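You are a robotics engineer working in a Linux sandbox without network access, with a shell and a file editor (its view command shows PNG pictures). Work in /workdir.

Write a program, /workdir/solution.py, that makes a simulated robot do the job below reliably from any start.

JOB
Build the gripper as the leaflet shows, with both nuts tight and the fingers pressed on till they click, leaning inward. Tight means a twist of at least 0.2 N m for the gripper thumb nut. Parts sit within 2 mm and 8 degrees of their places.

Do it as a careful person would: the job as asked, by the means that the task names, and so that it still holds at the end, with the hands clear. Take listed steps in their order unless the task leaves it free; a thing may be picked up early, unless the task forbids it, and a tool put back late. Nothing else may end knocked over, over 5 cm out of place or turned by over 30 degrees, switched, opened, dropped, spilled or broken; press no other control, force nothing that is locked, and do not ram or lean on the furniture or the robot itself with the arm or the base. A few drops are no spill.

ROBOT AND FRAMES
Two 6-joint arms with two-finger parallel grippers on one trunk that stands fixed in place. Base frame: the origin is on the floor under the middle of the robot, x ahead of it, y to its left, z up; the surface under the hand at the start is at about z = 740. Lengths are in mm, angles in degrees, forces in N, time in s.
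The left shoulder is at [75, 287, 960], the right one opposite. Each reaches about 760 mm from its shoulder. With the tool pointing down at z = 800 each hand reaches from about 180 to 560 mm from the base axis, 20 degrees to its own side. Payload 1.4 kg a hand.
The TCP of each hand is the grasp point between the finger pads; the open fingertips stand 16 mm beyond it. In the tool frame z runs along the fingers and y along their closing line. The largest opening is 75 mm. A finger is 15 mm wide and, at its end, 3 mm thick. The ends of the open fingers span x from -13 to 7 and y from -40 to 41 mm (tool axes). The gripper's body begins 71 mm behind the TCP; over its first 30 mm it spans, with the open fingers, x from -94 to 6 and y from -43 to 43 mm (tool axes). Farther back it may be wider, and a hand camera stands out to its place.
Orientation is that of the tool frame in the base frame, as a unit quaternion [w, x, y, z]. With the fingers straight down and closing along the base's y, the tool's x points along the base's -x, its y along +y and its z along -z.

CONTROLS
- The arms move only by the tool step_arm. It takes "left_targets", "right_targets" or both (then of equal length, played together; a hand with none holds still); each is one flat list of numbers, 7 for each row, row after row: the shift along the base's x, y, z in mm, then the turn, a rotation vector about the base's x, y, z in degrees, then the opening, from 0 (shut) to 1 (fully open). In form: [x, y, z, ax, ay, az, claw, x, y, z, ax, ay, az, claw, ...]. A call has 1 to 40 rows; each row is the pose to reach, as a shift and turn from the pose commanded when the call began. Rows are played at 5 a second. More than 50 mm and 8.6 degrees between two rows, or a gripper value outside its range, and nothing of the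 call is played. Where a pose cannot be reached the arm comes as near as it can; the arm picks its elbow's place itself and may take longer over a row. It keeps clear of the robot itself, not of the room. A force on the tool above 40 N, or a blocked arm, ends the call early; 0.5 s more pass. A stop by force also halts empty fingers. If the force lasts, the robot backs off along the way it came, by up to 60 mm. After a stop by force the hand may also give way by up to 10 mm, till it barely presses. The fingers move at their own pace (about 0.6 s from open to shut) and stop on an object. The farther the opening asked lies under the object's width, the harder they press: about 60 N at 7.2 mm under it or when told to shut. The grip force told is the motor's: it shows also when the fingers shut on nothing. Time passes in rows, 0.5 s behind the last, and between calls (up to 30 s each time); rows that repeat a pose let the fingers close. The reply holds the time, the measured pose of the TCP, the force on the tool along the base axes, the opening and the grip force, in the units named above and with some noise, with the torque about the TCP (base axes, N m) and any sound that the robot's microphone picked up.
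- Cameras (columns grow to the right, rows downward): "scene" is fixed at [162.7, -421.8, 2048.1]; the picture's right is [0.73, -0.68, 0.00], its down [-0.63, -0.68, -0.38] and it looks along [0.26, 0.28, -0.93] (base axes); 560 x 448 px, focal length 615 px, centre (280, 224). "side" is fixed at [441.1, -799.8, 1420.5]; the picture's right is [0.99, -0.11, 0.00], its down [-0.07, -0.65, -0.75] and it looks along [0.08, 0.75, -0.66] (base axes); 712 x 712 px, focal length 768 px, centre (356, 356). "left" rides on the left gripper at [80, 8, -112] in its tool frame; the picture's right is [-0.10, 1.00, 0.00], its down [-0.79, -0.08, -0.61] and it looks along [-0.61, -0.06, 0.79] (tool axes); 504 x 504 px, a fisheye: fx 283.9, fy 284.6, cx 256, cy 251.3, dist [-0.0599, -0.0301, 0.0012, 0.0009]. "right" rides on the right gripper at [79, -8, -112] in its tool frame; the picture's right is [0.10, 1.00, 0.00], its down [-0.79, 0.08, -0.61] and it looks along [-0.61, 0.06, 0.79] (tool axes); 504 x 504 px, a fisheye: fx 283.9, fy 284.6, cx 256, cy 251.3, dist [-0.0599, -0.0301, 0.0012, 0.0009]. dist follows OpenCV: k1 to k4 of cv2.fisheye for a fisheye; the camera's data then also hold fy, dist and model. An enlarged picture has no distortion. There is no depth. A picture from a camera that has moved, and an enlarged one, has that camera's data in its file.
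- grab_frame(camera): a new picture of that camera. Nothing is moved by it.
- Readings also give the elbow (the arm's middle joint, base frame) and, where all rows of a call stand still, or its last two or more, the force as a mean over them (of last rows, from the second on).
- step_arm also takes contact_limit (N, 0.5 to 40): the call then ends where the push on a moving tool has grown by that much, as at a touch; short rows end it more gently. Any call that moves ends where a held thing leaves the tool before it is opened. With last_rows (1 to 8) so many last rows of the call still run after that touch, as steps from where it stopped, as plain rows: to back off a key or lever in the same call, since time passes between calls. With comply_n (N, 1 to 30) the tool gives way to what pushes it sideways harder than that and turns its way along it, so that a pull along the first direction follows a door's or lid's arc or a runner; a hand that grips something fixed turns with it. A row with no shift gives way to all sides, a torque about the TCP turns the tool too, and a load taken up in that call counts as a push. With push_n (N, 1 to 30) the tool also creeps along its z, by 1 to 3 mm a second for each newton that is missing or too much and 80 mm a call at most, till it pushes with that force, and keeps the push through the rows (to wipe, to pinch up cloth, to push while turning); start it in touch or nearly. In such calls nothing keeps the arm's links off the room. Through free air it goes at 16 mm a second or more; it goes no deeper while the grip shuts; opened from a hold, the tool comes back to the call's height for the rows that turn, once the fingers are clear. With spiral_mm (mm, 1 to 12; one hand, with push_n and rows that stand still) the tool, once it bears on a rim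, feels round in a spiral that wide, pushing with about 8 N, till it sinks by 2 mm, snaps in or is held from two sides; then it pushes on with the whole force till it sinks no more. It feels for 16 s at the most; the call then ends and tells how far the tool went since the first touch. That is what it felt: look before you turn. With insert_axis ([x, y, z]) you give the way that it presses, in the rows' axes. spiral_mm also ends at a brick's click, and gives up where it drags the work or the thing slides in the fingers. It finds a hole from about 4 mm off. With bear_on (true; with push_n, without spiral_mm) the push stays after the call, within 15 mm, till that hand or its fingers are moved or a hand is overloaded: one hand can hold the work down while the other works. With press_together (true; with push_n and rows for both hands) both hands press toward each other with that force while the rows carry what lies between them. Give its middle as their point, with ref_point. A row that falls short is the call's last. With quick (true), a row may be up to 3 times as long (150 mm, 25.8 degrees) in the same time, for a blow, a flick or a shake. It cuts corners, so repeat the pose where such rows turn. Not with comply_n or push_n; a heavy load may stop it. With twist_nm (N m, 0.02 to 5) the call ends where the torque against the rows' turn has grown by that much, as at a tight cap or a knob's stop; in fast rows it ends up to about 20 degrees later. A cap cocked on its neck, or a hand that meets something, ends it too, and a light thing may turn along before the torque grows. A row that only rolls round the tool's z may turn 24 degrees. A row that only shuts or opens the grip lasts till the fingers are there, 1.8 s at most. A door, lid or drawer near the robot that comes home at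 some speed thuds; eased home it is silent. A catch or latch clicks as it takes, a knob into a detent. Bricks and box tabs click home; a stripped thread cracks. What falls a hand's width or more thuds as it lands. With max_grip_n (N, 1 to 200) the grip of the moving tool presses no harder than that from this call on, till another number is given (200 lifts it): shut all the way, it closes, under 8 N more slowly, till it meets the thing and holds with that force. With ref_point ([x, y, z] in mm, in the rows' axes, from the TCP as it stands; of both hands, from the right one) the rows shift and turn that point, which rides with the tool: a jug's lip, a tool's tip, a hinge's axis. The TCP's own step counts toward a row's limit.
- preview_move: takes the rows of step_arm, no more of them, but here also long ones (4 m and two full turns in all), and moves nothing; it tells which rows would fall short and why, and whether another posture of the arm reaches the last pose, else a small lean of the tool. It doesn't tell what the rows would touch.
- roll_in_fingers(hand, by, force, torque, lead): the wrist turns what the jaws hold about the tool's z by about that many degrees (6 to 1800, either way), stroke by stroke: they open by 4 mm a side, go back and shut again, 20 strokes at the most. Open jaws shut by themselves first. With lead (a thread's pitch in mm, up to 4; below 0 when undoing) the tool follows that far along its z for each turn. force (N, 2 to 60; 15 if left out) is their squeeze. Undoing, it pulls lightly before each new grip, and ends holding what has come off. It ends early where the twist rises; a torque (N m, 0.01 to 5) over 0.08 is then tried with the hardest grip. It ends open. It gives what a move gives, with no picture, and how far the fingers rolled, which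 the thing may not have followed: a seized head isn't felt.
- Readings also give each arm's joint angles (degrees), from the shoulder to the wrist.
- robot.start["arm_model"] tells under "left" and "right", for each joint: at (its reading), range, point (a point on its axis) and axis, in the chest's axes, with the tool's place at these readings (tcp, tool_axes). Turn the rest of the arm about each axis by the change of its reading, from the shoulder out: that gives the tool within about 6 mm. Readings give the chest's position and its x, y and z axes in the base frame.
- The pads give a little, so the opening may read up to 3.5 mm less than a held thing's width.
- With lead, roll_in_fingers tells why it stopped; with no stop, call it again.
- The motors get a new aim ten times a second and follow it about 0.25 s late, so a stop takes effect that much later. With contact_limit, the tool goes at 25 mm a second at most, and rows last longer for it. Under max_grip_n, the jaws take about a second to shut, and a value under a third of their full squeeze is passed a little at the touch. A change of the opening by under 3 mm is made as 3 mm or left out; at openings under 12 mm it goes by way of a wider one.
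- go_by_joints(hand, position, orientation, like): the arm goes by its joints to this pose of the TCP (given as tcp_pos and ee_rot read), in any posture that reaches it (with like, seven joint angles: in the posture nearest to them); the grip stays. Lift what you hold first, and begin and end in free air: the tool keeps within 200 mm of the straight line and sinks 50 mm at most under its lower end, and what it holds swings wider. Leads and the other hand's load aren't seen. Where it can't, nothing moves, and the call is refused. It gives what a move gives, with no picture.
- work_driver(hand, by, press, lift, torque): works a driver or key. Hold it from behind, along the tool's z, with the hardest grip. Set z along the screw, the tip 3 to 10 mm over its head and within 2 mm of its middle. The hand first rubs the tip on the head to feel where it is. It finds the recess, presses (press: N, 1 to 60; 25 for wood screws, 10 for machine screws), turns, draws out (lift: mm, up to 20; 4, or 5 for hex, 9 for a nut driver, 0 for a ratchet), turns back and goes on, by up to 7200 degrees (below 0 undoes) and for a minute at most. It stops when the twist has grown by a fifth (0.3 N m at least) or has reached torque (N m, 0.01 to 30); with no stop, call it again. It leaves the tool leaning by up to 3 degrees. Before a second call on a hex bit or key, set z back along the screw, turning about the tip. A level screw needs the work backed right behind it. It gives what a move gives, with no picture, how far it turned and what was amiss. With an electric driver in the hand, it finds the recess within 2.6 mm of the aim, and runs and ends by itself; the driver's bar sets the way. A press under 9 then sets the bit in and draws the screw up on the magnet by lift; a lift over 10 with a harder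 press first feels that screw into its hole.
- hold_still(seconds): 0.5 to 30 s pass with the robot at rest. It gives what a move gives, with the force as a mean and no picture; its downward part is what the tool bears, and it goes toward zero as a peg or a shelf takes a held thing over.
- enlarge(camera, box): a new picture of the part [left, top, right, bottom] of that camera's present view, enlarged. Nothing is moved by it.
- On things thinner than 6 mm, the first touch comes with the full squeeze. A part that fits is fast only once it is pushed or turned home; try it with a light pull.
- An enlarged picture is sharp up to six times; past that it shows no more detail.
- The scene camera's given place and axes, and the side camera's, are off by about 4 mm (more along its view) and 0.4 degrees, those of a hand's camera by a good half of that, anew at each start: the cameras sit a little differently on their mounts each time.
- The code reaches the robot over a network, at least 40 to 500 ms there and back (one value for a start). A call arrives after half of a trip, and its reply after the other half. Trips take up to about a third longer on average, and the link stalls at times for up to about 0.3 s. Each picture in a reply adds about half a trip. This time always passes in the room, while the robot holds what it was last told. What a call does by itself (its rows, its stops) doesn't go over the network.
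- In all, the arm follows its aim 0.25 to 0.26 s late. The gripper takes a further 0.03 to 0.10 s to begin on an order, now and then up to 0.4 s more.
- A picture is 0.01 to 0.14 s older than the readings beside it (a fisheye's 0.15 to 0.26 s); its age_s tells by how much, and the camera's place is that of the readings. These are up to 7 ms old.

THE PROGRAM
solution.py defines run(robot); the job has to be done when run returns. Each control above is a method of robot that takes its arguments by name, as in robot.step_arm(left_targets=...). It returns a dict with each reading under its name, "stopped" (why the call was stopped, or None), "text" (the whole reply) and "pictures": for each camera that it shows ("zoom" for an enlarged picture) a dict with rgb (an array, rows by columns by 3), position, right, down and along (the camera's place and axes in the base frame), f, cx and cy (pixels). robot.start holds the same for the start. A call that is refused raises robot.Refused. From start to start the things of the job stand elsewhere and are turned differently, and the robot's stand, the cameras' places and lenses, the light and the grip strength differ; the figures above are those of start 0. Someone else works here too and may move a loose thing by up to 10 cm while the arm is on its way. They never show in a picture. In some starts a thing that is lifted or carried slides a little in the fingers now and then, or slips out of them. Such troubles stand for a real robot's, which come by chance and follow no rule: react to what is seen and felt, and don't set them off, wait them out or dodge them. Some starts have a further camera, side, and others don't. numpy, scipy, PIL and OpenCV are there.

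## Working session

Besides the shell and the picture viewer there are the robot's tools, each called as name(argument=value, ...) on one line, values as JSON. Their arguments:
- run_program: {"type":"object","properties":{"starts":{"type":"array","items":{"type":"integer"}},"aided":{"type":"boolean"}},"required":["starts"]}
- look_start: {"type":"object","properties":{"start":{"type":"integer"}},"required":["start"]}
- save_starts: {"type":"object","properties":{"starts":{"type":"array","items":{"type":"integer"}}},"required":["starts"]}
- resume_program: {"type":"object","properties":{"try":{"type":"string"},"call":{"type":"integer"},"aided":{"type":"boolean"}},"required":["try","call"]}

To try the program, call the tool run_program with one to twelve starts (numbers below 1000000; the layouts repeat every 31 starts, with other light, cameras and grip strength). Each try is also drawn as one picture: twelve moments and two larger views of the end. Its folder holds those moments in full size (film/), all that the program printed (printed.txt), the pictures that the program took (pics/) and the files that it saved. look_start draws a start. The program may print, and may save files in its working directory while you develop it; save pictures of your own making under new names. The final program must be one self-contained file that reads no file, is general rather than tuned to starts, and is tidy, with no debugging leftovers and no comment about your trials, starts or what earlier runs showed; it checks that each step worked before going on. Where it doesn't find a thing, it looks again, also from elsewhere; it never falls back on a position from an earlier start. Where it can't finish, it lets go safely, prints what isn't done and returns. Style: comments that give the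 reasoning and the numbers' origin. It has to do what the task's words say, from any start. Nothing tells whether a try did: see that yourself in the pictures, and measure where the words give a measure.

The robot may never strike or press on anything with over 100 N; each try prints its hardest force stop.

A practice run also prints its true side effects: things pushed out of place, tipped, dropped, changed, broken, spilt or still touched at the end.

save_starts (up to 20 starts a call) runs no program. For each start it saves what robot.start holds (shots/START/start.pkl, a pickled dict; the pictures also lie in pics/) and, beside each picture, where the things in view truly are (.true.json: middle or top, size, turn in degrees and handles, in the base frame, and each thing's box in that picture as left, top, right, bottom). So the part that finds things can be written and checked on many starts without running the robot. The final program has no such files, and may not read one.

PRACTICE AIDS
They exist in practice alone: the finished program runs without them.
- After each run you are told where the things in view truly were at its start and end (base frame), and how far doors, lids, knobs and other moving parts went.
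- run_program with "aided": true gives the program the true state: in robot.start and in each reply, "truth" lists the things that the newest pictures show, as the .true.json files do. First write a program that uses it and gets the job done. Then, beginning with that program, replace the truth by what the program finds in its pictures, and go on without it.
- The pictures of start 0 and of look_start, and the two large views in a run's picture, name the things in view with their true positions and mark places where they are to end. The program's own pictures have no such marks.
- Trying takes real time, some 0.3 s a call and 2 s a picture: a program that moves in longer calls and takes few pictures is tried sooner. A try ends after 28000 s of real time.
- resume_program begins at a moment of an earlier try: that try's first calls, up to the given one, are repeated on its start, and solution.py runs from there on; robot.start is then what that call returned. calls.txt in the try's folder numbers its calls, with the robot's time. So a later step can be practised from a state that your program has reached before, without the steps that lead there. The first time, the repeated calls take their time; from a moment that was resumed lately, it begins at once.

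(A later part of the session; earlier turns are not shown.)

```bash
cd /workdir; cat src/m_job.py
```

```text
from l_find import *
# ---------------------------------------------------------------------------------------------
# The job
# ---------------------------------------------------------------------------------------------
BENCH = (320.0, 0.0)      # here both hands reach all of the gripper with their tools upright
SLIDER_X = 26.0           # where the leaflet shows the sliders' posts
THREAD, PITCH = 7.4, 1.25      # a nut rests this far over the cover till its thread takes
# The leaflet's steps in their order: the part, how many, what it goes on, its place in the frame of
# that, how far over this place the two first meet, and the most N that it is pressed on with.
STEPS = [("servo", 1, "body", (-10, 0, 16), 24, 0),
         ("spacer", 2, "body", (STUD_X, 0, 40), 48.3, 0),
         ("frame", 1, "body", (0, 0, 52), 36.3, 0),
         ("pinion", 1, "servo", (10, 0, 42), 10.5, 0),
         ("slider", 2, "frame", (0, 0, 6), 10.5, 0),
         ("cover", 1, "body", (0, 0, 68.6), 20.2, 0),
         ("nut", 2, "body", (STUD_X, 0, 74.6 + THREAD), 13.7 - THREAD, 0),
         ("finger", 2, "slider", (0, 0, 18), 12.8, 32),
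         ("tip", 2, "finger", (-8, 0, 36), 21, 22)]


class Seat:
    """The place of one part. side tells the body's two ends apart; part is what has been put there."""

    def __init__(self, scene, side, name, mate, offset, entry, push):
        self.scene, self.side, self.name, self.mate_name = scene, side, name, mate
        self.offset, self.entry, self.push = np.array(offset, float), entry, push
        # From this height a part drops home by itself, or is guided well enough to be pressed on.
        self.enough = entry - 4 if push else min(4.5, entry - 3)
        self.alike, self.part, self.arm, self.has_clicked, self.turned = np.eye(4), None, None, False, 0.0

    def built(self, name, side=1):
        return (self.scene.seats.get((name, side)) or self.scene.seats[name, 1]).part

    @property
    def mate(self):
        return self.scene.body if self.mate_name == "body" else self.built(self.mate_name, self.side)

    @property
    def plain(self):
        body, mate = self.scene.body.pose, self.mate.pose
        if self.mate_name == "body":
            return body @ pose(self.offset * [self.side, 1, 1])
        if self.name == "pinion":
            # Square to the frame, its teeth take the sliders just where they belong.
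            return pose(apply(mate, self.offset), self.built("frame").pose[:3, :3])
        if self.name == "slider":
            guide = mate @ level(*self.offset, 180 * (mate[:3, 0] @ body[:3, 0] * self.side < 0))
            gear = inv(guide) @ self.built("pinion").pose
            # The first one's teeth go between the pinion's, whose pitch circle has a radius of 12;
            # the second has to mirror the first.
            out = (SLIDER_X - 12 * np.radians(wrap(yaw_of(gear), 22.5)) if self.side > 0
                   else gear[0, 3] - (inv(guide) @ self.built("slider").pose)[0, 3])
            return guide @ level(gear[0, 3] + out, 0, 0)
        return mate @ pose(self.offset)

    @property
    def pose(self):
        return self.plain @ self.alike

    @property
    def alikes(self):
        return [alike for alike in KINDS[self.name].alike if alike[2, 2] > 0]

    def miss(self, thing):
        return thing.pose[:3, 3] - self.plain[:3, 3]

    def guides(self, thing):
        """Whether the thing is far enough in to go nowhere else."""
        return norm(self.miss(thing)[:2]) < 2 and self.miss(thing)[2] < self.entry - 3.5


def orient(scene, arm):
    """At first the hand may be 30 mm from where it is read. A wide view of all things ties it to them."""
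    tray = scene.trays[arm.side < 0]
    park(scene, arm.other)
    for x, z in ((400, 960), (470, 890)):
        turn = rot(Z * 20 * arm.side * (z < 900)) @ rot(Y * 170)
        travel(scene, arm, within_reach(arm, pose((x, 0.8 * tray.pose[1, 3], z), turn)), MOST_OPENING)
        if not scene.measure(arm.camera, [arm.shoot()], tray, scene.things, loose=1.0, least=0.2):
            raise NotSeen("the trays aren't seen from the hand")


def get_ready(scene):
    first = scene.onlookers[0]
    places = guess_trays(first, first.shoot())
    middle = np.mean([place[1, 3] for place in places])
    # A wall stands 600 mm to the left of the trays' middle, and a forearm needs 150 mm.
    scene.fixtures = KEEP_OUT + [(WALL, level(0, middle + 585, MAT_Z))]
    for arm in scene.arms:
        arm.set_park(np.clip(arm.side * middle + 450 - abs(arm.chain.shoulder[1]), 40, 175))
    survey(scene)
    for arm in scene.arms:
        scene.calibrate_mount(arm)
        orient(scene, arm)


def bring(scene, name, goals, rise):
    """Gets a loose part into a hand that can take it to one of the goals. Tells the last transfer."""
    things = [thing for thing in scene.children(None) if thing.name == name]
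    if not things:
        raise NotSeen(f"no {name} is seen")
    # One that has come to lie on the body has to go first.
    things = [thing for thing in things if corners_of(thing)[:, 2].min() > MAT_Z + 20] or things
    for _ in range(5):
        transfers = [plan(scene, thing, goals, rise) for thing in things]
        transfer = min(filter(None, transfers), key=lambda transfer: transfer.cost, default=None)
        if transfer is None:
            for thing in things:
                thing.lose()
            raise Trouble(f"neither hand can take the {name}")
        thing, things = transfer.thing, [transfer.thing]
        note("PLAN", thing.name, transfer.arm.hand, "cost", transfer.cost, "width", transfer.width, "goal", transfer.goal, "tilt", tilt_of(thing.pose @ transfer.alike @ transfer.grasp), tilt_of(transfer.place @ transfer.grasp))
        grip(scene, transfer)
        lift(scene, transfer.arm, thing)
        if transfer.goal is not None:
            return transfer
        set_down(scene, transfer.arm, thing, transfer.place)
    raise Trouble(f"the {name} doesn't come to lie as planned")


def fetch_body(scene):
    """Sets it on the bench, if it isn't there and can still be gripped from above."""
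    body = scene.body
    is_there = norm(body.pose[:2, 3] - BENCH) < 35 and abs(wrap(yaw_of(body.pose) - 90, 180)) < 25
    if body.is_lost or not is_there and not any(part.name == "finger" for part in scene.children(body)):
        transfer = bring(scene, "body", [level(*BENCH, MAT_Z, yaw) for yaw in (90, -90)], 10)
        set_down(scene, transfer.arm, body, transfer.place)


def take(scene, seat):
    transfer = bring(scene, seat.name, [seat.plain @ alike for alike in seat.alikes], seat.entry)
    seat.arm, seat.alike, seat.has_clicked = transfer.arm, seat.alikes[transfer.goal], False
    mark(scene, "held " + seat.name)
    return transfer.thing


def take_again(scene, seat):
    """Grips the part where it has stuck."""
    thing = seat.part
    transfer = plan(scene, thing, [seat.plain @ alike for alike in seat.alikes], 0)
    if transfer is None:
        raise Trouble(f"neither hand can take the {seat.name}")
    grip(scene, transfer)
    seat.part, seat.arm = None, transfer.arm
    check_grip(scene, seat.arm, thing)
    seat.alike = min(seat.alikes, key=lambda alike: norm(gap(seat.plain @ alike, thing.pose)[3:]))
    return thing


def put_in(scene, seat, thing):
    arm = seat.arm
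    arm.heard.clear()

    def has_clicked():
        seat.has_clicked |= any("snap" in line or "click" in line for line in arm.heard)
        return seat.has_clicked

    free = fit_in(scene, arm, thing, seat)
    if seat.push:
        press_home(arm, seat.push, has_clicked)
        has_clicked()
    arm.relax(free)
    seat.part = thing
    release(scene, arm, thing, scene.body, seat.pose, np.zeros((6, 6)), doubts(0.3, 0.3, 0.2, 0.3, 0.3, 0.5))


def look_at_seat(scene, seat, unlike=None):
    """Measures the part in its seat; with unlike, from another side than that tool pose does."""
    arm, thing = seat.arm, seat.part
    if unlike is not None or norm((arm.pose - seat.pose)[:2, 3]) > 50:
        park(scene, arm.other)
        tool = viewpoint(arm, seat.pose[:3, 3], top_of_body(scene) + JAW_END + 22, unlike)
        travel(scene, arm, arm.pose if tool is None else tool, MOST_OPENING)
    survey_body(scene, arm)
    stray = doubts(0.3, 0.3, max(4, seat.entry / 3), 1.5, 1.5, 1.5) + along_guide(scene, thing, 2 * (seat.name in SLIDING))
    picture = arm.zoom(corners_of(thing, 22))
    return scene.measure(arm.camera, [picture], thing, stray=stray, least=LEAST_QUALITY)


def is_seated(scene, seat):
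    """The job allows 2 mm. One view can't tell a rise from a shift, so a doubtful one gets a second."""
    thing, is_seen = seat.part, False
    for unlike, most in ((None, 1.0), (seat.arm.pose, 1.5)):
        is_seen |= bool(look_at_seat(scene, seat, unlike))
        miss = seat.miss(thing)
        note("BUILT", thing.name, is_seen, gap(seat.pose, thing.pose), seat.has_clicked)
        # A slider may run with the pinion, but the second must not be a tooth (4.7 mm) off the first.
        if is_seen and miss[2] < most and norm(miss[:2]) < (4 if seat.name == "slider" and seat.side > 0 else 2.3):
            return True
    if not is_seen:
        seat.part = None
        thing.lose()
        raise NotSeen(f"the {seat.name} isn't seen in its place")
    return False


def build_in(scene, seat):
    if seat.part is None:
        put_in(scene, seat, take(scene, seat))
    for tries_left in (2, 1, 0):
        # A finger that looks home but wasn't heard to click gets one more push.
        if is_seated(scene, seat) and (seat.name != "finger" or seat.has_clicked or tries_left < 2):
            return
        if tries_left:
            thing = take_again(scene, seat)
            if not seat.guides(thing):
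                lift(scene, seat.arm, thing)
            put_in(scene, seat, thing)
    raise Trouble(f"the {seat.name} doesn't sit right")


# ----- the nuts

def nut_grip(seat, yaw, height):
    """The upright tool with its jaws' ends that far over a nut's seat."""
    return level(*seat.plain[:3, 3], yaw) @ pose((PAD_X, 0, height + JAW_END), rot(Y * 180))


def stroke_range(seat):
    """The yaws at the two ends of the longest clockwise stroke that the arm can make there."""
    yaws = np.arange(0, -720, -5.0)
    fine = seat.arm.strain(np.array([nut_grip(seat, yaw, 8) for yaw in yaws])) < 2
    runs = np.split(np.arange(len(yaws)), np.flatnonzero(np.diff(fine)) + 1)
    longest = max(runs, key=lambda run: len(run) * fine[run[0]])
    if not fine[longest[0]] or len(longest) < 12:
        raise Trouble("the hand can't turn the nut there")
    return yaws[longest[0]], max(yaws[longest[-1]], yaws[longest[0]] - 240)


def turn_nut(seat, by, pace=1.0, **options):
    """Clockwise about the stud. Tells if the twist stopped it."""
    arm = seat.arm
    start, count = arm.pose, int(np.ceil(by / (0.9 * ROW_DEGREES * pace)))
    try:
        arm.follow([shifted(turned(start, -Z * angle, seat.plain[:3, 3]), -Z * PITCH * angle / 360)
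                    for angle in np.linspace(0, by, count + 1)[1:]], pace=pace, **options)
    except Stopped:
        return True
    finally:
        seat.turned += wrap(yaw_of(start) - yaw_of(arm.pose) - 130) + 130
    return False


def start_nut(scene, seat):
    """Sets a nut on its stud and gives it the first turn while the push lasts."""
    nut = take(scene, seat)
    first, last = stroke_range(seat)
    seat.alike = min(seat.alikes, key=lambda alike: norm(gap(seat.plain @ alike @ inv(nut.local),
                                                             nut_grip(seat, first - 8, 0))[3:]))
    free = fit_in(scene, seat.arm, nut, seat)
    seat.turned = 0.0
    turn_nut(seat, first - last - 16)
    seat.arm.relax(free)
    seat.part = nut
    nut.hand_over(scene.body, shifted(seat.plain, -0.5 * Z), np.zeros((6, 6)), doubts(0.1, 0.1, 1, 0.3, 0.3, 0.01))


def regrip_nut(scene, seat, first):
    """Opens, swings back to the yaw first, and shuts on the nut again."""
    arm, nut, body = seat.arm, seat.part, scene.body
    over = seat.miss(nut)[2] + 16
    if norm((arm.pose - nut.pose)[:2, 3]) > 15:
        park(scene, arm.other)
        travel(scene, arm, nut_grip(seat, first, over + 15), 40)
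        survey_body(scene, arm)
    else:
        arm.open(40)
        arm.glide(shifted(arm.pose, Z * 12))
        back = (first + 30 - (yaw_of(arm.pose) - 180)) % 360 - 30
        yaws = np.linspace(first - back, first, int(abs(back) / (1.8 * ROW_DEGREES)) + 2)[1:]
        arm.follow([nut_grip(seat, yaw, over) for yaw in yaws], pace=2)
    nut.blur(doubts(0.01, 0.01, 0.5, 0.01, 0.01, 0.01))
    body.blur(body.sliding(1, 1))
    picture = arm.zoom(corners_of(nut, 25))
    rest = [thing for thing in scene.children(body) if thing is not nut]
    if not scene.measure(arm.camera, [picture], body, rest, body.sliding(3, 3), loose=0.1):
        raise NotSeen("the body isn't seen under the nut")
    if not scene.measure(arm.camera, [picture], nut, stray=doubts(0.01, 0.01, 2, 0.01, 0.01, 0.01)):
        seat.part = None
        nut.lose()
        raise NotSeen("the nut isn't seen on its stud")
    arm.approach(nut_grip(seat, first, seat.miss(nut)[2] + 5), 1.5)
    arm.shut(HARDEST_GRIP)
    note("NUT", seat.miss(nut), "body", body.pose[:2, 3], yaw_of(body.pose), arm.width)
    if not 20 < arm.width < 28:
        raise Trouble("the jaws missed the nut")


def tighten(seat):
    """Turns in short steps. The wrist's friction reads as 0.1 N m, so the 0.2 N m that are asked
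    for are safely passed at 0.36; from about 0.5 on the whole gripper turns on the mat."""
    twists = []
    while len(twists) < 16 and not (len(twists) > 2 and np.mean(twists[-3:]) > 0.48):
        turn_nut(seat, 3)
        twists.append(seat.arm.twist)
        note("more", seat.turned, seat.arm.twist, seat.arm.force)
    return np.convolve(twists, np.ones(3) / 3, "valid").max() > 0.36


def screw_on(scene, seat):
    if seat.part is None:
        start_nut(scene, seat)
    arm, is_snug = seat.arm, False
    first, last = stroke_range(seat)
    for _ in range(int(12 * 360 / (first - last))):      # twice the six turns that it takes
        mark(scene, "stroke")
        regrip_nut(scene, seat, first)
        if is_snug:
            free = arm.aim - arm.q
            is_tight = tighten(seat)
            arm.relax(free)
            if is_tight:
                break
            is_snug = False
        else:
            is_snug = turn_nut(seat, first - last, 2, twist_nm=0.25)
            # A stop before the last turn comes from the arm's own friction.
            is_snug &= seat.turned > 5 * 360 or seat.miss(seat.part)[2] < 2.5 - THREAD
            is_snug |= seat.turned > 7 * 360
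            note("stroke", is_snug, seat.turned, arm.twist, arm.force)
    else:
        raise Trouble("the nut doesn't get tight")
    let_go(arm, 40, 35)
    look_at_seat(scene, seat)
    note("NUT END", seat.miss(seat.part), seat.turned, "body", scene.body.pose[:2, 3], yaw_of(scene.body.pose))
    if seat.turned < 5 * 360 and seat.miss(seat.part)[2] > 1.5 - THREAD:
        raise Trouble("the nut is tight before it is down")


# ----- the last look

def centre_fingers(scene, seat):
    """Pressing on may have run the sliders along their guide. The jaws serve as a gauge: they shut
    on the two tips from outside, or open between them, to the width that these should have."""
    arm, body = seat.arm, scene.body
    tips = [seat.built("tip", side) for side in (1, -1)]
    tip_x = SLIDER_X + seat.offset[0]

    def tool(flip, height):
        return body.pose @ level(0, 0, tips[0].local[2, 3] + 26 + height, flip) @ pose(
            (PAD_X, 0, JAW_END), rot(Y * 180))

    flip = min((90, -90), key=lambda flip: arm.strain(tool(flip, 25)))
    for tries_left in (2, 1, 0):
        park(scene, arm.other)
        travel(scene, arm, tool(flip, 25), MOST_OPENING)
        survey_body(scene, arm)
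        picture = arm.zoom(np.vstack([corners_of(tip, 15) for tip in tips]))
        for tip in tips:
            tip.blur(along_guide(scene, tip, 1))
            scene.measure(arm.camera, [picture], tip)
        off = np.mean([abs(tip.local[0, 3]) for tip in tips]) - tip_x
        note("CENTRE", off, [tip.local[:3, 3] for tip in tips])
        if abs(off) < (0.8 if tries_left else 1.5):
            return
        if tries_left:
            # A tip is 13.6 mm thick, and a jaw 3.4 mm where it meets one.
            gauge = 2 * tip_x + 13.6 if off > 0 else 2 * tip_x - 13.6 - 2 * 3.4
            clear = gauge + 2 * off + 6 * np.sign(off)
            arm.open(clear)
            arm.approach(tool(flip, 4), 0.5)
            arm.approach(tool(flip, -7), 0.4)
            arm.open(gauge)
            let_go(arm, gauge + 6 * np.sign(off), 30)
            for part in scene.children(body):
                if part.name in SLIDING:
                    part.nominal = shifted(part.nominal, -X * off * np.sign(part.local[0, 3]))
    raise Trouble("the sliders don't sit at their places")


# ----- when something goes wrong

def clear_hand(scene, arm):
    """Puts down what the hand still holds, opens it and takes it up."""
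    for thing in scene.children(arm):
        for _ in range(3):
            try:
                arm.play([arm.aim], rest=3)
                put_aside(scene, arm, thing)
                break
            except Slipped:
                break
            except Trouble as trouble:
                print(f"  ({trouble})")
        arm.open(arm.held_width + 12 if arm.held_width else arm.opening)
        seats = [seat for seat in scene.seats.values() if seat.name == thing.name and seat.arm is arm
                 and seat.part is None and norm(seat.miss(thing)[:2]) < 3]
        if seats:
            # Right over its seat, it may well have dropped into it.
            seats[0].part = thing
            thing.hand_over(scene.body, seats[0].pose, np.zeros((6, 6)), doubts(0.3, 0.3, 0.2, 0.3, 0.3, 0.5))
        else:
            thing.lose()
    if norm(gap(arm.pose, arm.parked)[:3]) > 40:
        let_go(arm, max(arm.opening, arm.width + 12), max(885 - lowest(arm.pose, arm.width)[0], 10))
        if scene.lost and not scene.trays[0].is_lost:
            arm.open(MOST_OPENING)
            search_from_hand(scene, arm)


def insist(scene, step, *arguments):
    """Does a step. After trouble it clears the hands, looks at all things anew and begins again."""
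    troubles = (Trouble, scene.robot.Refused)
    for tries_left in range(5, -1, -1):
        try:
            return step(scene, *arguments)
        except troubles as trouble:
            print(trouble)
            note("TROUBLE", trouble)
            mark(scene, "trouble")
        for remedy in (*(partial(clear_hand, arm=arm) for arm in scene.arms), survey):
            try:
                remedy(scene)
            except troubles as trouble:
                print(f"  ({trouble})")
                note("TROUBLE2", trouble)
    raise Trouble("it failed six times")


def mount(scene, seat):
    search_with_hands(scene)
    fetch_body(scene)
    (screw_on if seat.name == "nut" else build_in)(scene, seat)


def park_both(scene):
    for arm in scene.arms:
        park(scene, arm)


def agenda(scene):
    for name, count, *how in STEPS:
        for side in (1, -1)[:count]:
            scene.seats.setdefault((name, side), Seat(scene, side, name, *how))
    return ([("finding the parts", get_ready)]
            + [(f"{name} {1 + (side < 0)}", mount, seat) for (name, side), seat in scene.seats.items()]
            + [("centring the sliders", centre_fingers, scene.seats["tip", -1]), ("parking the hands", park_both)])


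def work(scene, first=0):
    steps = agenda(scene)
    for number, (label, *step) in list(enumerate(steps))[first:]:
        mark(scene, "step %d %s" % (number, label))
        try:
            insist(scene, *step)
        except Trouble:
            print("Not done:", ", ".join(label for label, *_ in steps[number:-1]))
            return
    print("The gripper is built.")


def mark(scene, label):
    pass
```

```bash
cd /workdir; cat src/k_skill.py
```

```text
from j_plan import *
# ---------------------------------------------------------------------------------------------
# Skills: look, pick up, put down, fit in
# ---------------------------------------------------------------------------------------------
LEAST_QUALITY = 0.42      # a part that is there gets 0.46 or more, bare ground under 0.3
HARDEST_GRIP = 200
SLIDING = ("slider", "finger", "tip")


def in_axes(place, matrix):
    """A 6 x 6 matrix that is given in the axes of that pose, in the room's axes."""
    axes = carried(pose(turn=place[:3, :3]))
    return axes @ matrix @ axes.T


def corners_of(thing, grow=0.0):
    shape = thing.shape
    return apply(thing.pose, shape.middle + (shape.half + grow) * list(product((-1, 1), repeat=3)))


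def doubt_between(scene, arm, thing):
    """One sigma in mm of where the thing is, as the hand's camera sees it."""
    rates = scene.relation(arm.camera, thing)[1][:3]
    return float(np.sqrt(np.linalg.eigvalsh(rates @ scene.belief.cov @ rates.T)[-1]))


def park(scene, arm):
    """Out to its own side, clear of the other arm's work and of the scene camera's view."""
    if norm(gap(arm.pose, arm.parked)[:3]) > 40:
        travel(scene, arm, arm.parked)


def spot(scene, arm, thing, stray=None, least=0.3):
    """Measures a thing that lies loose."""
    margin = min(3 * doubt_between(scene, arm, thing), 40) + (6 if stray is None else 16)
    picture = arm.zoom(corners_of(thing, margin))
    if not scene.measure(arm.camera, [picture], thing, scene.children(thing), stray, least):
        thing.distrust()
        raise NotSeen(f"the {thing.name} isn't where it was")


def check_grip(scene, arm, thing, picture=None):
    """Measures how the thing lies in the jaws. It can only have slid along the pads."""
    slide = thing.in_own_axes(in_axes(arm.pose, doubts(3, 0.05, 3, 0.3, 6, 0.3)), arm.pose[:3, 3])
    picture = picture or arm.zoom(corners_of(thing, 8))
    if not scene.measure(arm.camera, [picture], thing, stray=slide):
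        raise NotSeen(f"the {thing.name} isn't seen in the jaws")


def grip(scene, transfer):
    arm, thing = transfer.arm, transfer.thing
    park(scene, arm.other)

    def tool():
        return thing.pose @ transfer.alike @ transfer.grasp

    opening = best_opening(tool(), transfer.width, scene.obstacles(thing))[0]
    out = way_out(tool())
    beside = corners_of(thing)[:, 2].max() - lowest(tool(), opening)[0]
    travel(scene, arm, within_reach(arm, shifted(tool(), out * (beside + 22))), opening)
    spot(scene, arm, thing, thing.sliding(6, 8), LEAST_QUALITY)
    margin = (opening - transfer.width) / 2
    arm.approach(shifted(tool(), out * (beside + 5)), margin / 4, out)
    spot(scene, arm, thing)
    if beside > 12:
        arm.approach(shifted(tool(), out * 6), margin / 4, out)
        spot(scene, arm, thing)
    arm.approach(shifted(tool(), out * 3), 0.7, out)
    if arm.lower(tool(), 9, way=out):
        thing.distrust()
        raise Trouble(f"the jaws didn't get down beside the {thing.name}")
    arm.shut(thing.kind.force)
    if not -4.5 < arm.width - transfer.width < 2:
        thing.distrust()
        raise Trouble(f"the jaws shut to {arm.width:.1f} mm on the {thing.name}")
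    # The pads square the thing up and centre it; of a lean they may take out any share.
    held = thing.pose @ transfer.alike
    tool_now = arm.pose
    pinch, axis = apply(held, transfer.pinch), held[:3, :3] @ transfer.axis
    axis = axis * np.sign(axis @ tool_now[:3, 1])
    squaring = np.degrees(np.cross(axis, tool_now[:3, 1])) @ tool_now[:3, :3]
    lean = abs(squaring[0])
    held = turned(held, tool_now[:3, :3] @ (squaring * [0.5, 0, 1]), pinch)
    held = shifted(held, tool_now[:3, 1] * ((tool_now[:3, 3] - pinch) @ tool_now[:3, 1]))
    to_thing = carried(pose(pinch - held[:3, 3], tool_now[:3, :3]))
    thing.hand_over(arm, held, to_thing @ np.diag([1, 0, 1, 0.3, 1, 0]) @ np.linalg.inv(to_thing),
                    to_thing @ doubts(0.25, 0.15, 0.25, 0.4 + lean / 2, 1.0, 0.4) @ to_thing.T)
    arm.held_width, arm.load = arm.width, thing.kind.mass


def lift(scene, arm, thing):
    """Straight up till it is free, also of the body's studs."""
    for _ in range(4):
        rise(arm, 30)
        check_grip(scene, arm, thing)
        if thing is scene.body or clearance([(thing.shape, thing.pose)], [(scene.body.shape, scene.body.pose)]) > 4:
            break


def rise(arm, by):
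    start = arm.pose
    out = way_out(start)
    # A rising tool is drawn some 3 mm toward the shoulder, so the first steps are steered.
    for height in (4, 9, 16, 26):
        if height < by:
            arm.glide(shifted(start, out * height))
    arm.glide(within_reach(arm, shifted(start, out * by)))


def let_go(arm, opening, height):
    arm.open(opening)
    rise(arm, height)


def release(scene, arm, thing, parent, place, kept, doubt):
    """Lets go of the thing, which comes to rest at that place, and rises clear of it."""
    opening = best_opening(arm.pose, arm.held_width + 1, scene.obstacles(thing))[0]
    beside = corners_of(thing)[:, 2].max() - lowest(arm.pose, opening)[0]
    thing.hand_over(parent, place, kept, doubt)
    let_go(arm, opening, beside + 20)


def resting(thing, place, floor):
    """The pose in which a thing that is let go at this place comes to lie."""
    kind = thing.kind
    ups = np.vstack([(rest @ kind.alike)[:, 2, :3] for rest in kind.rests])
    up = place[:3, :3] @ ups[(ups @ place[2, :3]).argmax()]
    corners = apply(place, thing.shape.corners)
    foot = corners[corners[:, 2] < corners[:, 2].min() + 0.5].mean(0)
    place = turned(place, unit(np.cross(up, Z)) * angle_between(up, Z), foot)
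    return shifted(place, Z * (floor - apply(place, thing.shape.corners)[:, 2].min()))


def set_down(scene, arm, thing, place):
    """On the mat."""
    def tool():
        held = place @ inv(thing.local)
        under = min(apply(place, thing.shape.corners)[:, 2].min(), lowest(held, arm.width + 8)[0] - 1)
        return shifted(held, Z * (MAT_Z - under))

    travel(scene, arm, shifted(tool(), Z * 25), pace=0.8)
    check_grip(scene, arm, thing)
    arm.approach(shifted(tool(), Z * 6), 1.5)
    arm.ease(arm.lower(shifted(tool(), 1.5 * Z), 9, play=1) or arm.lower(shifted(tool(), -6 * Z), 3.5, play=1))
    lies = resting(thing, thing.pose, MAT_Z)
    release(scene, arm, thing, None, lies, np.diag([1, 1, 0, 0, 0, 1]), doubts(1, 1, 0.05, 0.05, 0.05, 2))
    spot(scene, arm, thing, thing.sliding(5, 10), LEAST_QUALITY)


def put_aside(scene, arm, thing):
    """On a free spot of the mat, by feel alone: it may not lie in the jaws as it is thought to."""
    lift_by = top_of_body(scene) + 15 - corners_of(thing)[:, 2].min()
    if thing is not scene.body and norm((thing.pose - scene.body.pose)[:2, 3]) < 170 and lift_by > 0:
        rise(arm, lift_by)
    here = arm.pose
    under = here[2, 3] - min(apply(thing.pose, thing.shape.corners)[:, 2].min(), lowest(here, arm.width + 8)[0])
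    tools = np.array([level(*spot, MAT_Z + under, yaw) @ pose(turn=here[:3, :3])
                      for spot in free_spots(scene, thing) for yaw in range(-180, 180, 20)])
    costs = arm.strain(tools) + [norm(gap(here, tool) * [1, 1, 0, 2, 2, 2]) / 100 for tool in tools]
    tool = tools[costs.argmin()]
    travel(scene, arm, shifted(tool, Z * 35), pace=0.8)
    arm.ease(arm.lower(shifted(tool, -5 * Z), 8, 3, 1.5))


def top_of_body(scene):
    return max(corners_of(t)[:, 2].max() for t in (scene.body, *scene.children(scene.body)))


def survey_body(scene, arm):
    """Measures all that is built so far, and then each part that can run along the guide."""
    body = scene.body
    parts = scene.children(body)
    picture = arm.zoom(np.vstack([corners_of(t, 10) for t in (body, *parts)]))
    if not scene.measure(arm.camera, [picture], body, parts, body.sliding(5, 5), loose=0.05):
        body.lose()
        raise NotSeen("the body isn't where it was")
    for part in parts:
        if part.name in SLIDING:
            scene.measure(arm.camera, [picture], part, stray=along_guide(scene, part, 2), loose=0.05)


def along_guide(scene, part, mm):
    way = np.r_[scene.body.pose[:3, 0] @ part.pose[:3, :3], 0, 0, 0]
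    return mm ** 2 * np.outer(way, way)


def sight(scene, arm, thing, seat, mouth):
    """Measures the held thing and its mate in one picture. mouth is where they meet."""
    body, mate = scene.body, seat.mate
    points = np.vstack([corners_of(thing, 4), mouth + 26 * np.array(list(product((-1, 1), repeat=3)))])
    picture = arm.zoom(points)
    check_grip(scene, arm, thing, picture)
    scene.measure(arm.camera, [picture], body, scene.children(body), loose=0.1 * (mate is not body))
    if mate is not body:
        mate.blur(along_guide(scene, mate, 0.3 * (mate.name in SLIDING)))
        scene.measure(arm.camera, [picture], mate)


def line_up(scene, arm, thing, seat):
    """Brings the held thing just over its mate."""
    def tool(height):
        return shifted(seat.pose @ inv(thing.local), Z * height)

    # From beside the seat the held thing hides little, and two lines of sight give the height.
    entry, aside = seat.entry, unit(tool(0)[:3, 1] * [1, 1, 0])
    aside = min((aside, -aside), key=lambda way: arm.strain(shifted(tool(entry + 30), 55 * way)))
    over = max(top_of_body(scene) - seat.pose[2, 3], entry) + 18
    travel(scene, arm, within_reach(arm, shifted(tool(over), 55 * aside)), pace=0.8)
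    survey_body(scene, arm)
    check_grip(scene, arm, thing)
    arm.glide(tool(over))
    for height, within in ((entry + 14, 1.5), (entry + 4, 0.6)):
        arm.approach(tool(height), within)
        sight(scene, arm, thing, seat, seat.pose[:3, 3] + Z * entry)
    arm.approach(tool(entry + 2), 0.35)


def height_after_touch(scene, arm, thing, seat):
    """Looks how far the held thing is over its seat. A touch may have shifted it and the body."""
    thing.blur(thing.in_own_axes(in_axes(arm.pose, doubts(0.4, 0.05, 0.8, 0.3, 1.5, 0.3)), arm.pose[:3, 3]))
    scene.body.blur(scene.body.sliding(0.3, 0.3))
    sight(scene, arm, thing, seat, thing.pose[:3, 3])
    note("touched", thing.name, gap(seat.pose, thing.pose))
    return seat.miss(thing)[2]


def slip_in(scene, arm, thing, seat):
    """Lowers the lined-up thing with a light push till it is deep enough. Where it catches, the
    hand feels round in wider and wider circles. The push stays."""
    for radius in (1.5, 2.5, 3.5, 5, 0):
        pressed = arm.lower(shifted(seat.pose @ inv(thing.local), Z * (seat.entry - 3.5)), 6)
        if not pressed:
            # From here on the mate guides it.
            inside = shifted(arm.pose, -Z * seat.miss(thing)[2])
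            pressed = (arm.lower(shifted(inside, 2 * Z), 10, 3.5, 0.5)
                       or arm.lower(shifted(inside, -4 * Z), 5, play=0.5))
        if height_after_touch(scene, arm, thing, seat) < seat.enough:
            return True
        if radius:
            arm.circle(radius, 2.0)
            arm.ease(pressed, keep=2)
    return False


def fit_in(scene, arm, thing, seat):
    """Tells the lead of the joints' aim at which the hand bears on nothing."""
    for _ in range(3):
        if not seat.guides(thing):
            line_up(scene, arm, thing, seat)
        free = arm.aim - arm.q
        if slip_in(scene, arm, thing, seat):
            return free
        arm.relax(free)
        rise(arm, seat.entry + 20 - seat.miss(thing)[2])
    raise Trouble(f"the {thing.name} doesn't go in")


def press_home(arm, most, has_clicked):
    """Pushes harder and harder, keeping the tool upright, till it clicks or most N are reached."""
    start = arm.pose
    arm.shut(HARDEST_GRIP)
    for _ in range(25):
        was_home = has_clicked()
        arm.nudge(4, arm.miss(start)[1])
        note("press", arm.force[2], gap(start, arm.pose), arm.width)
        if was_home or arm.force[2] > most:
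            break


def note(*words):
    pass
```

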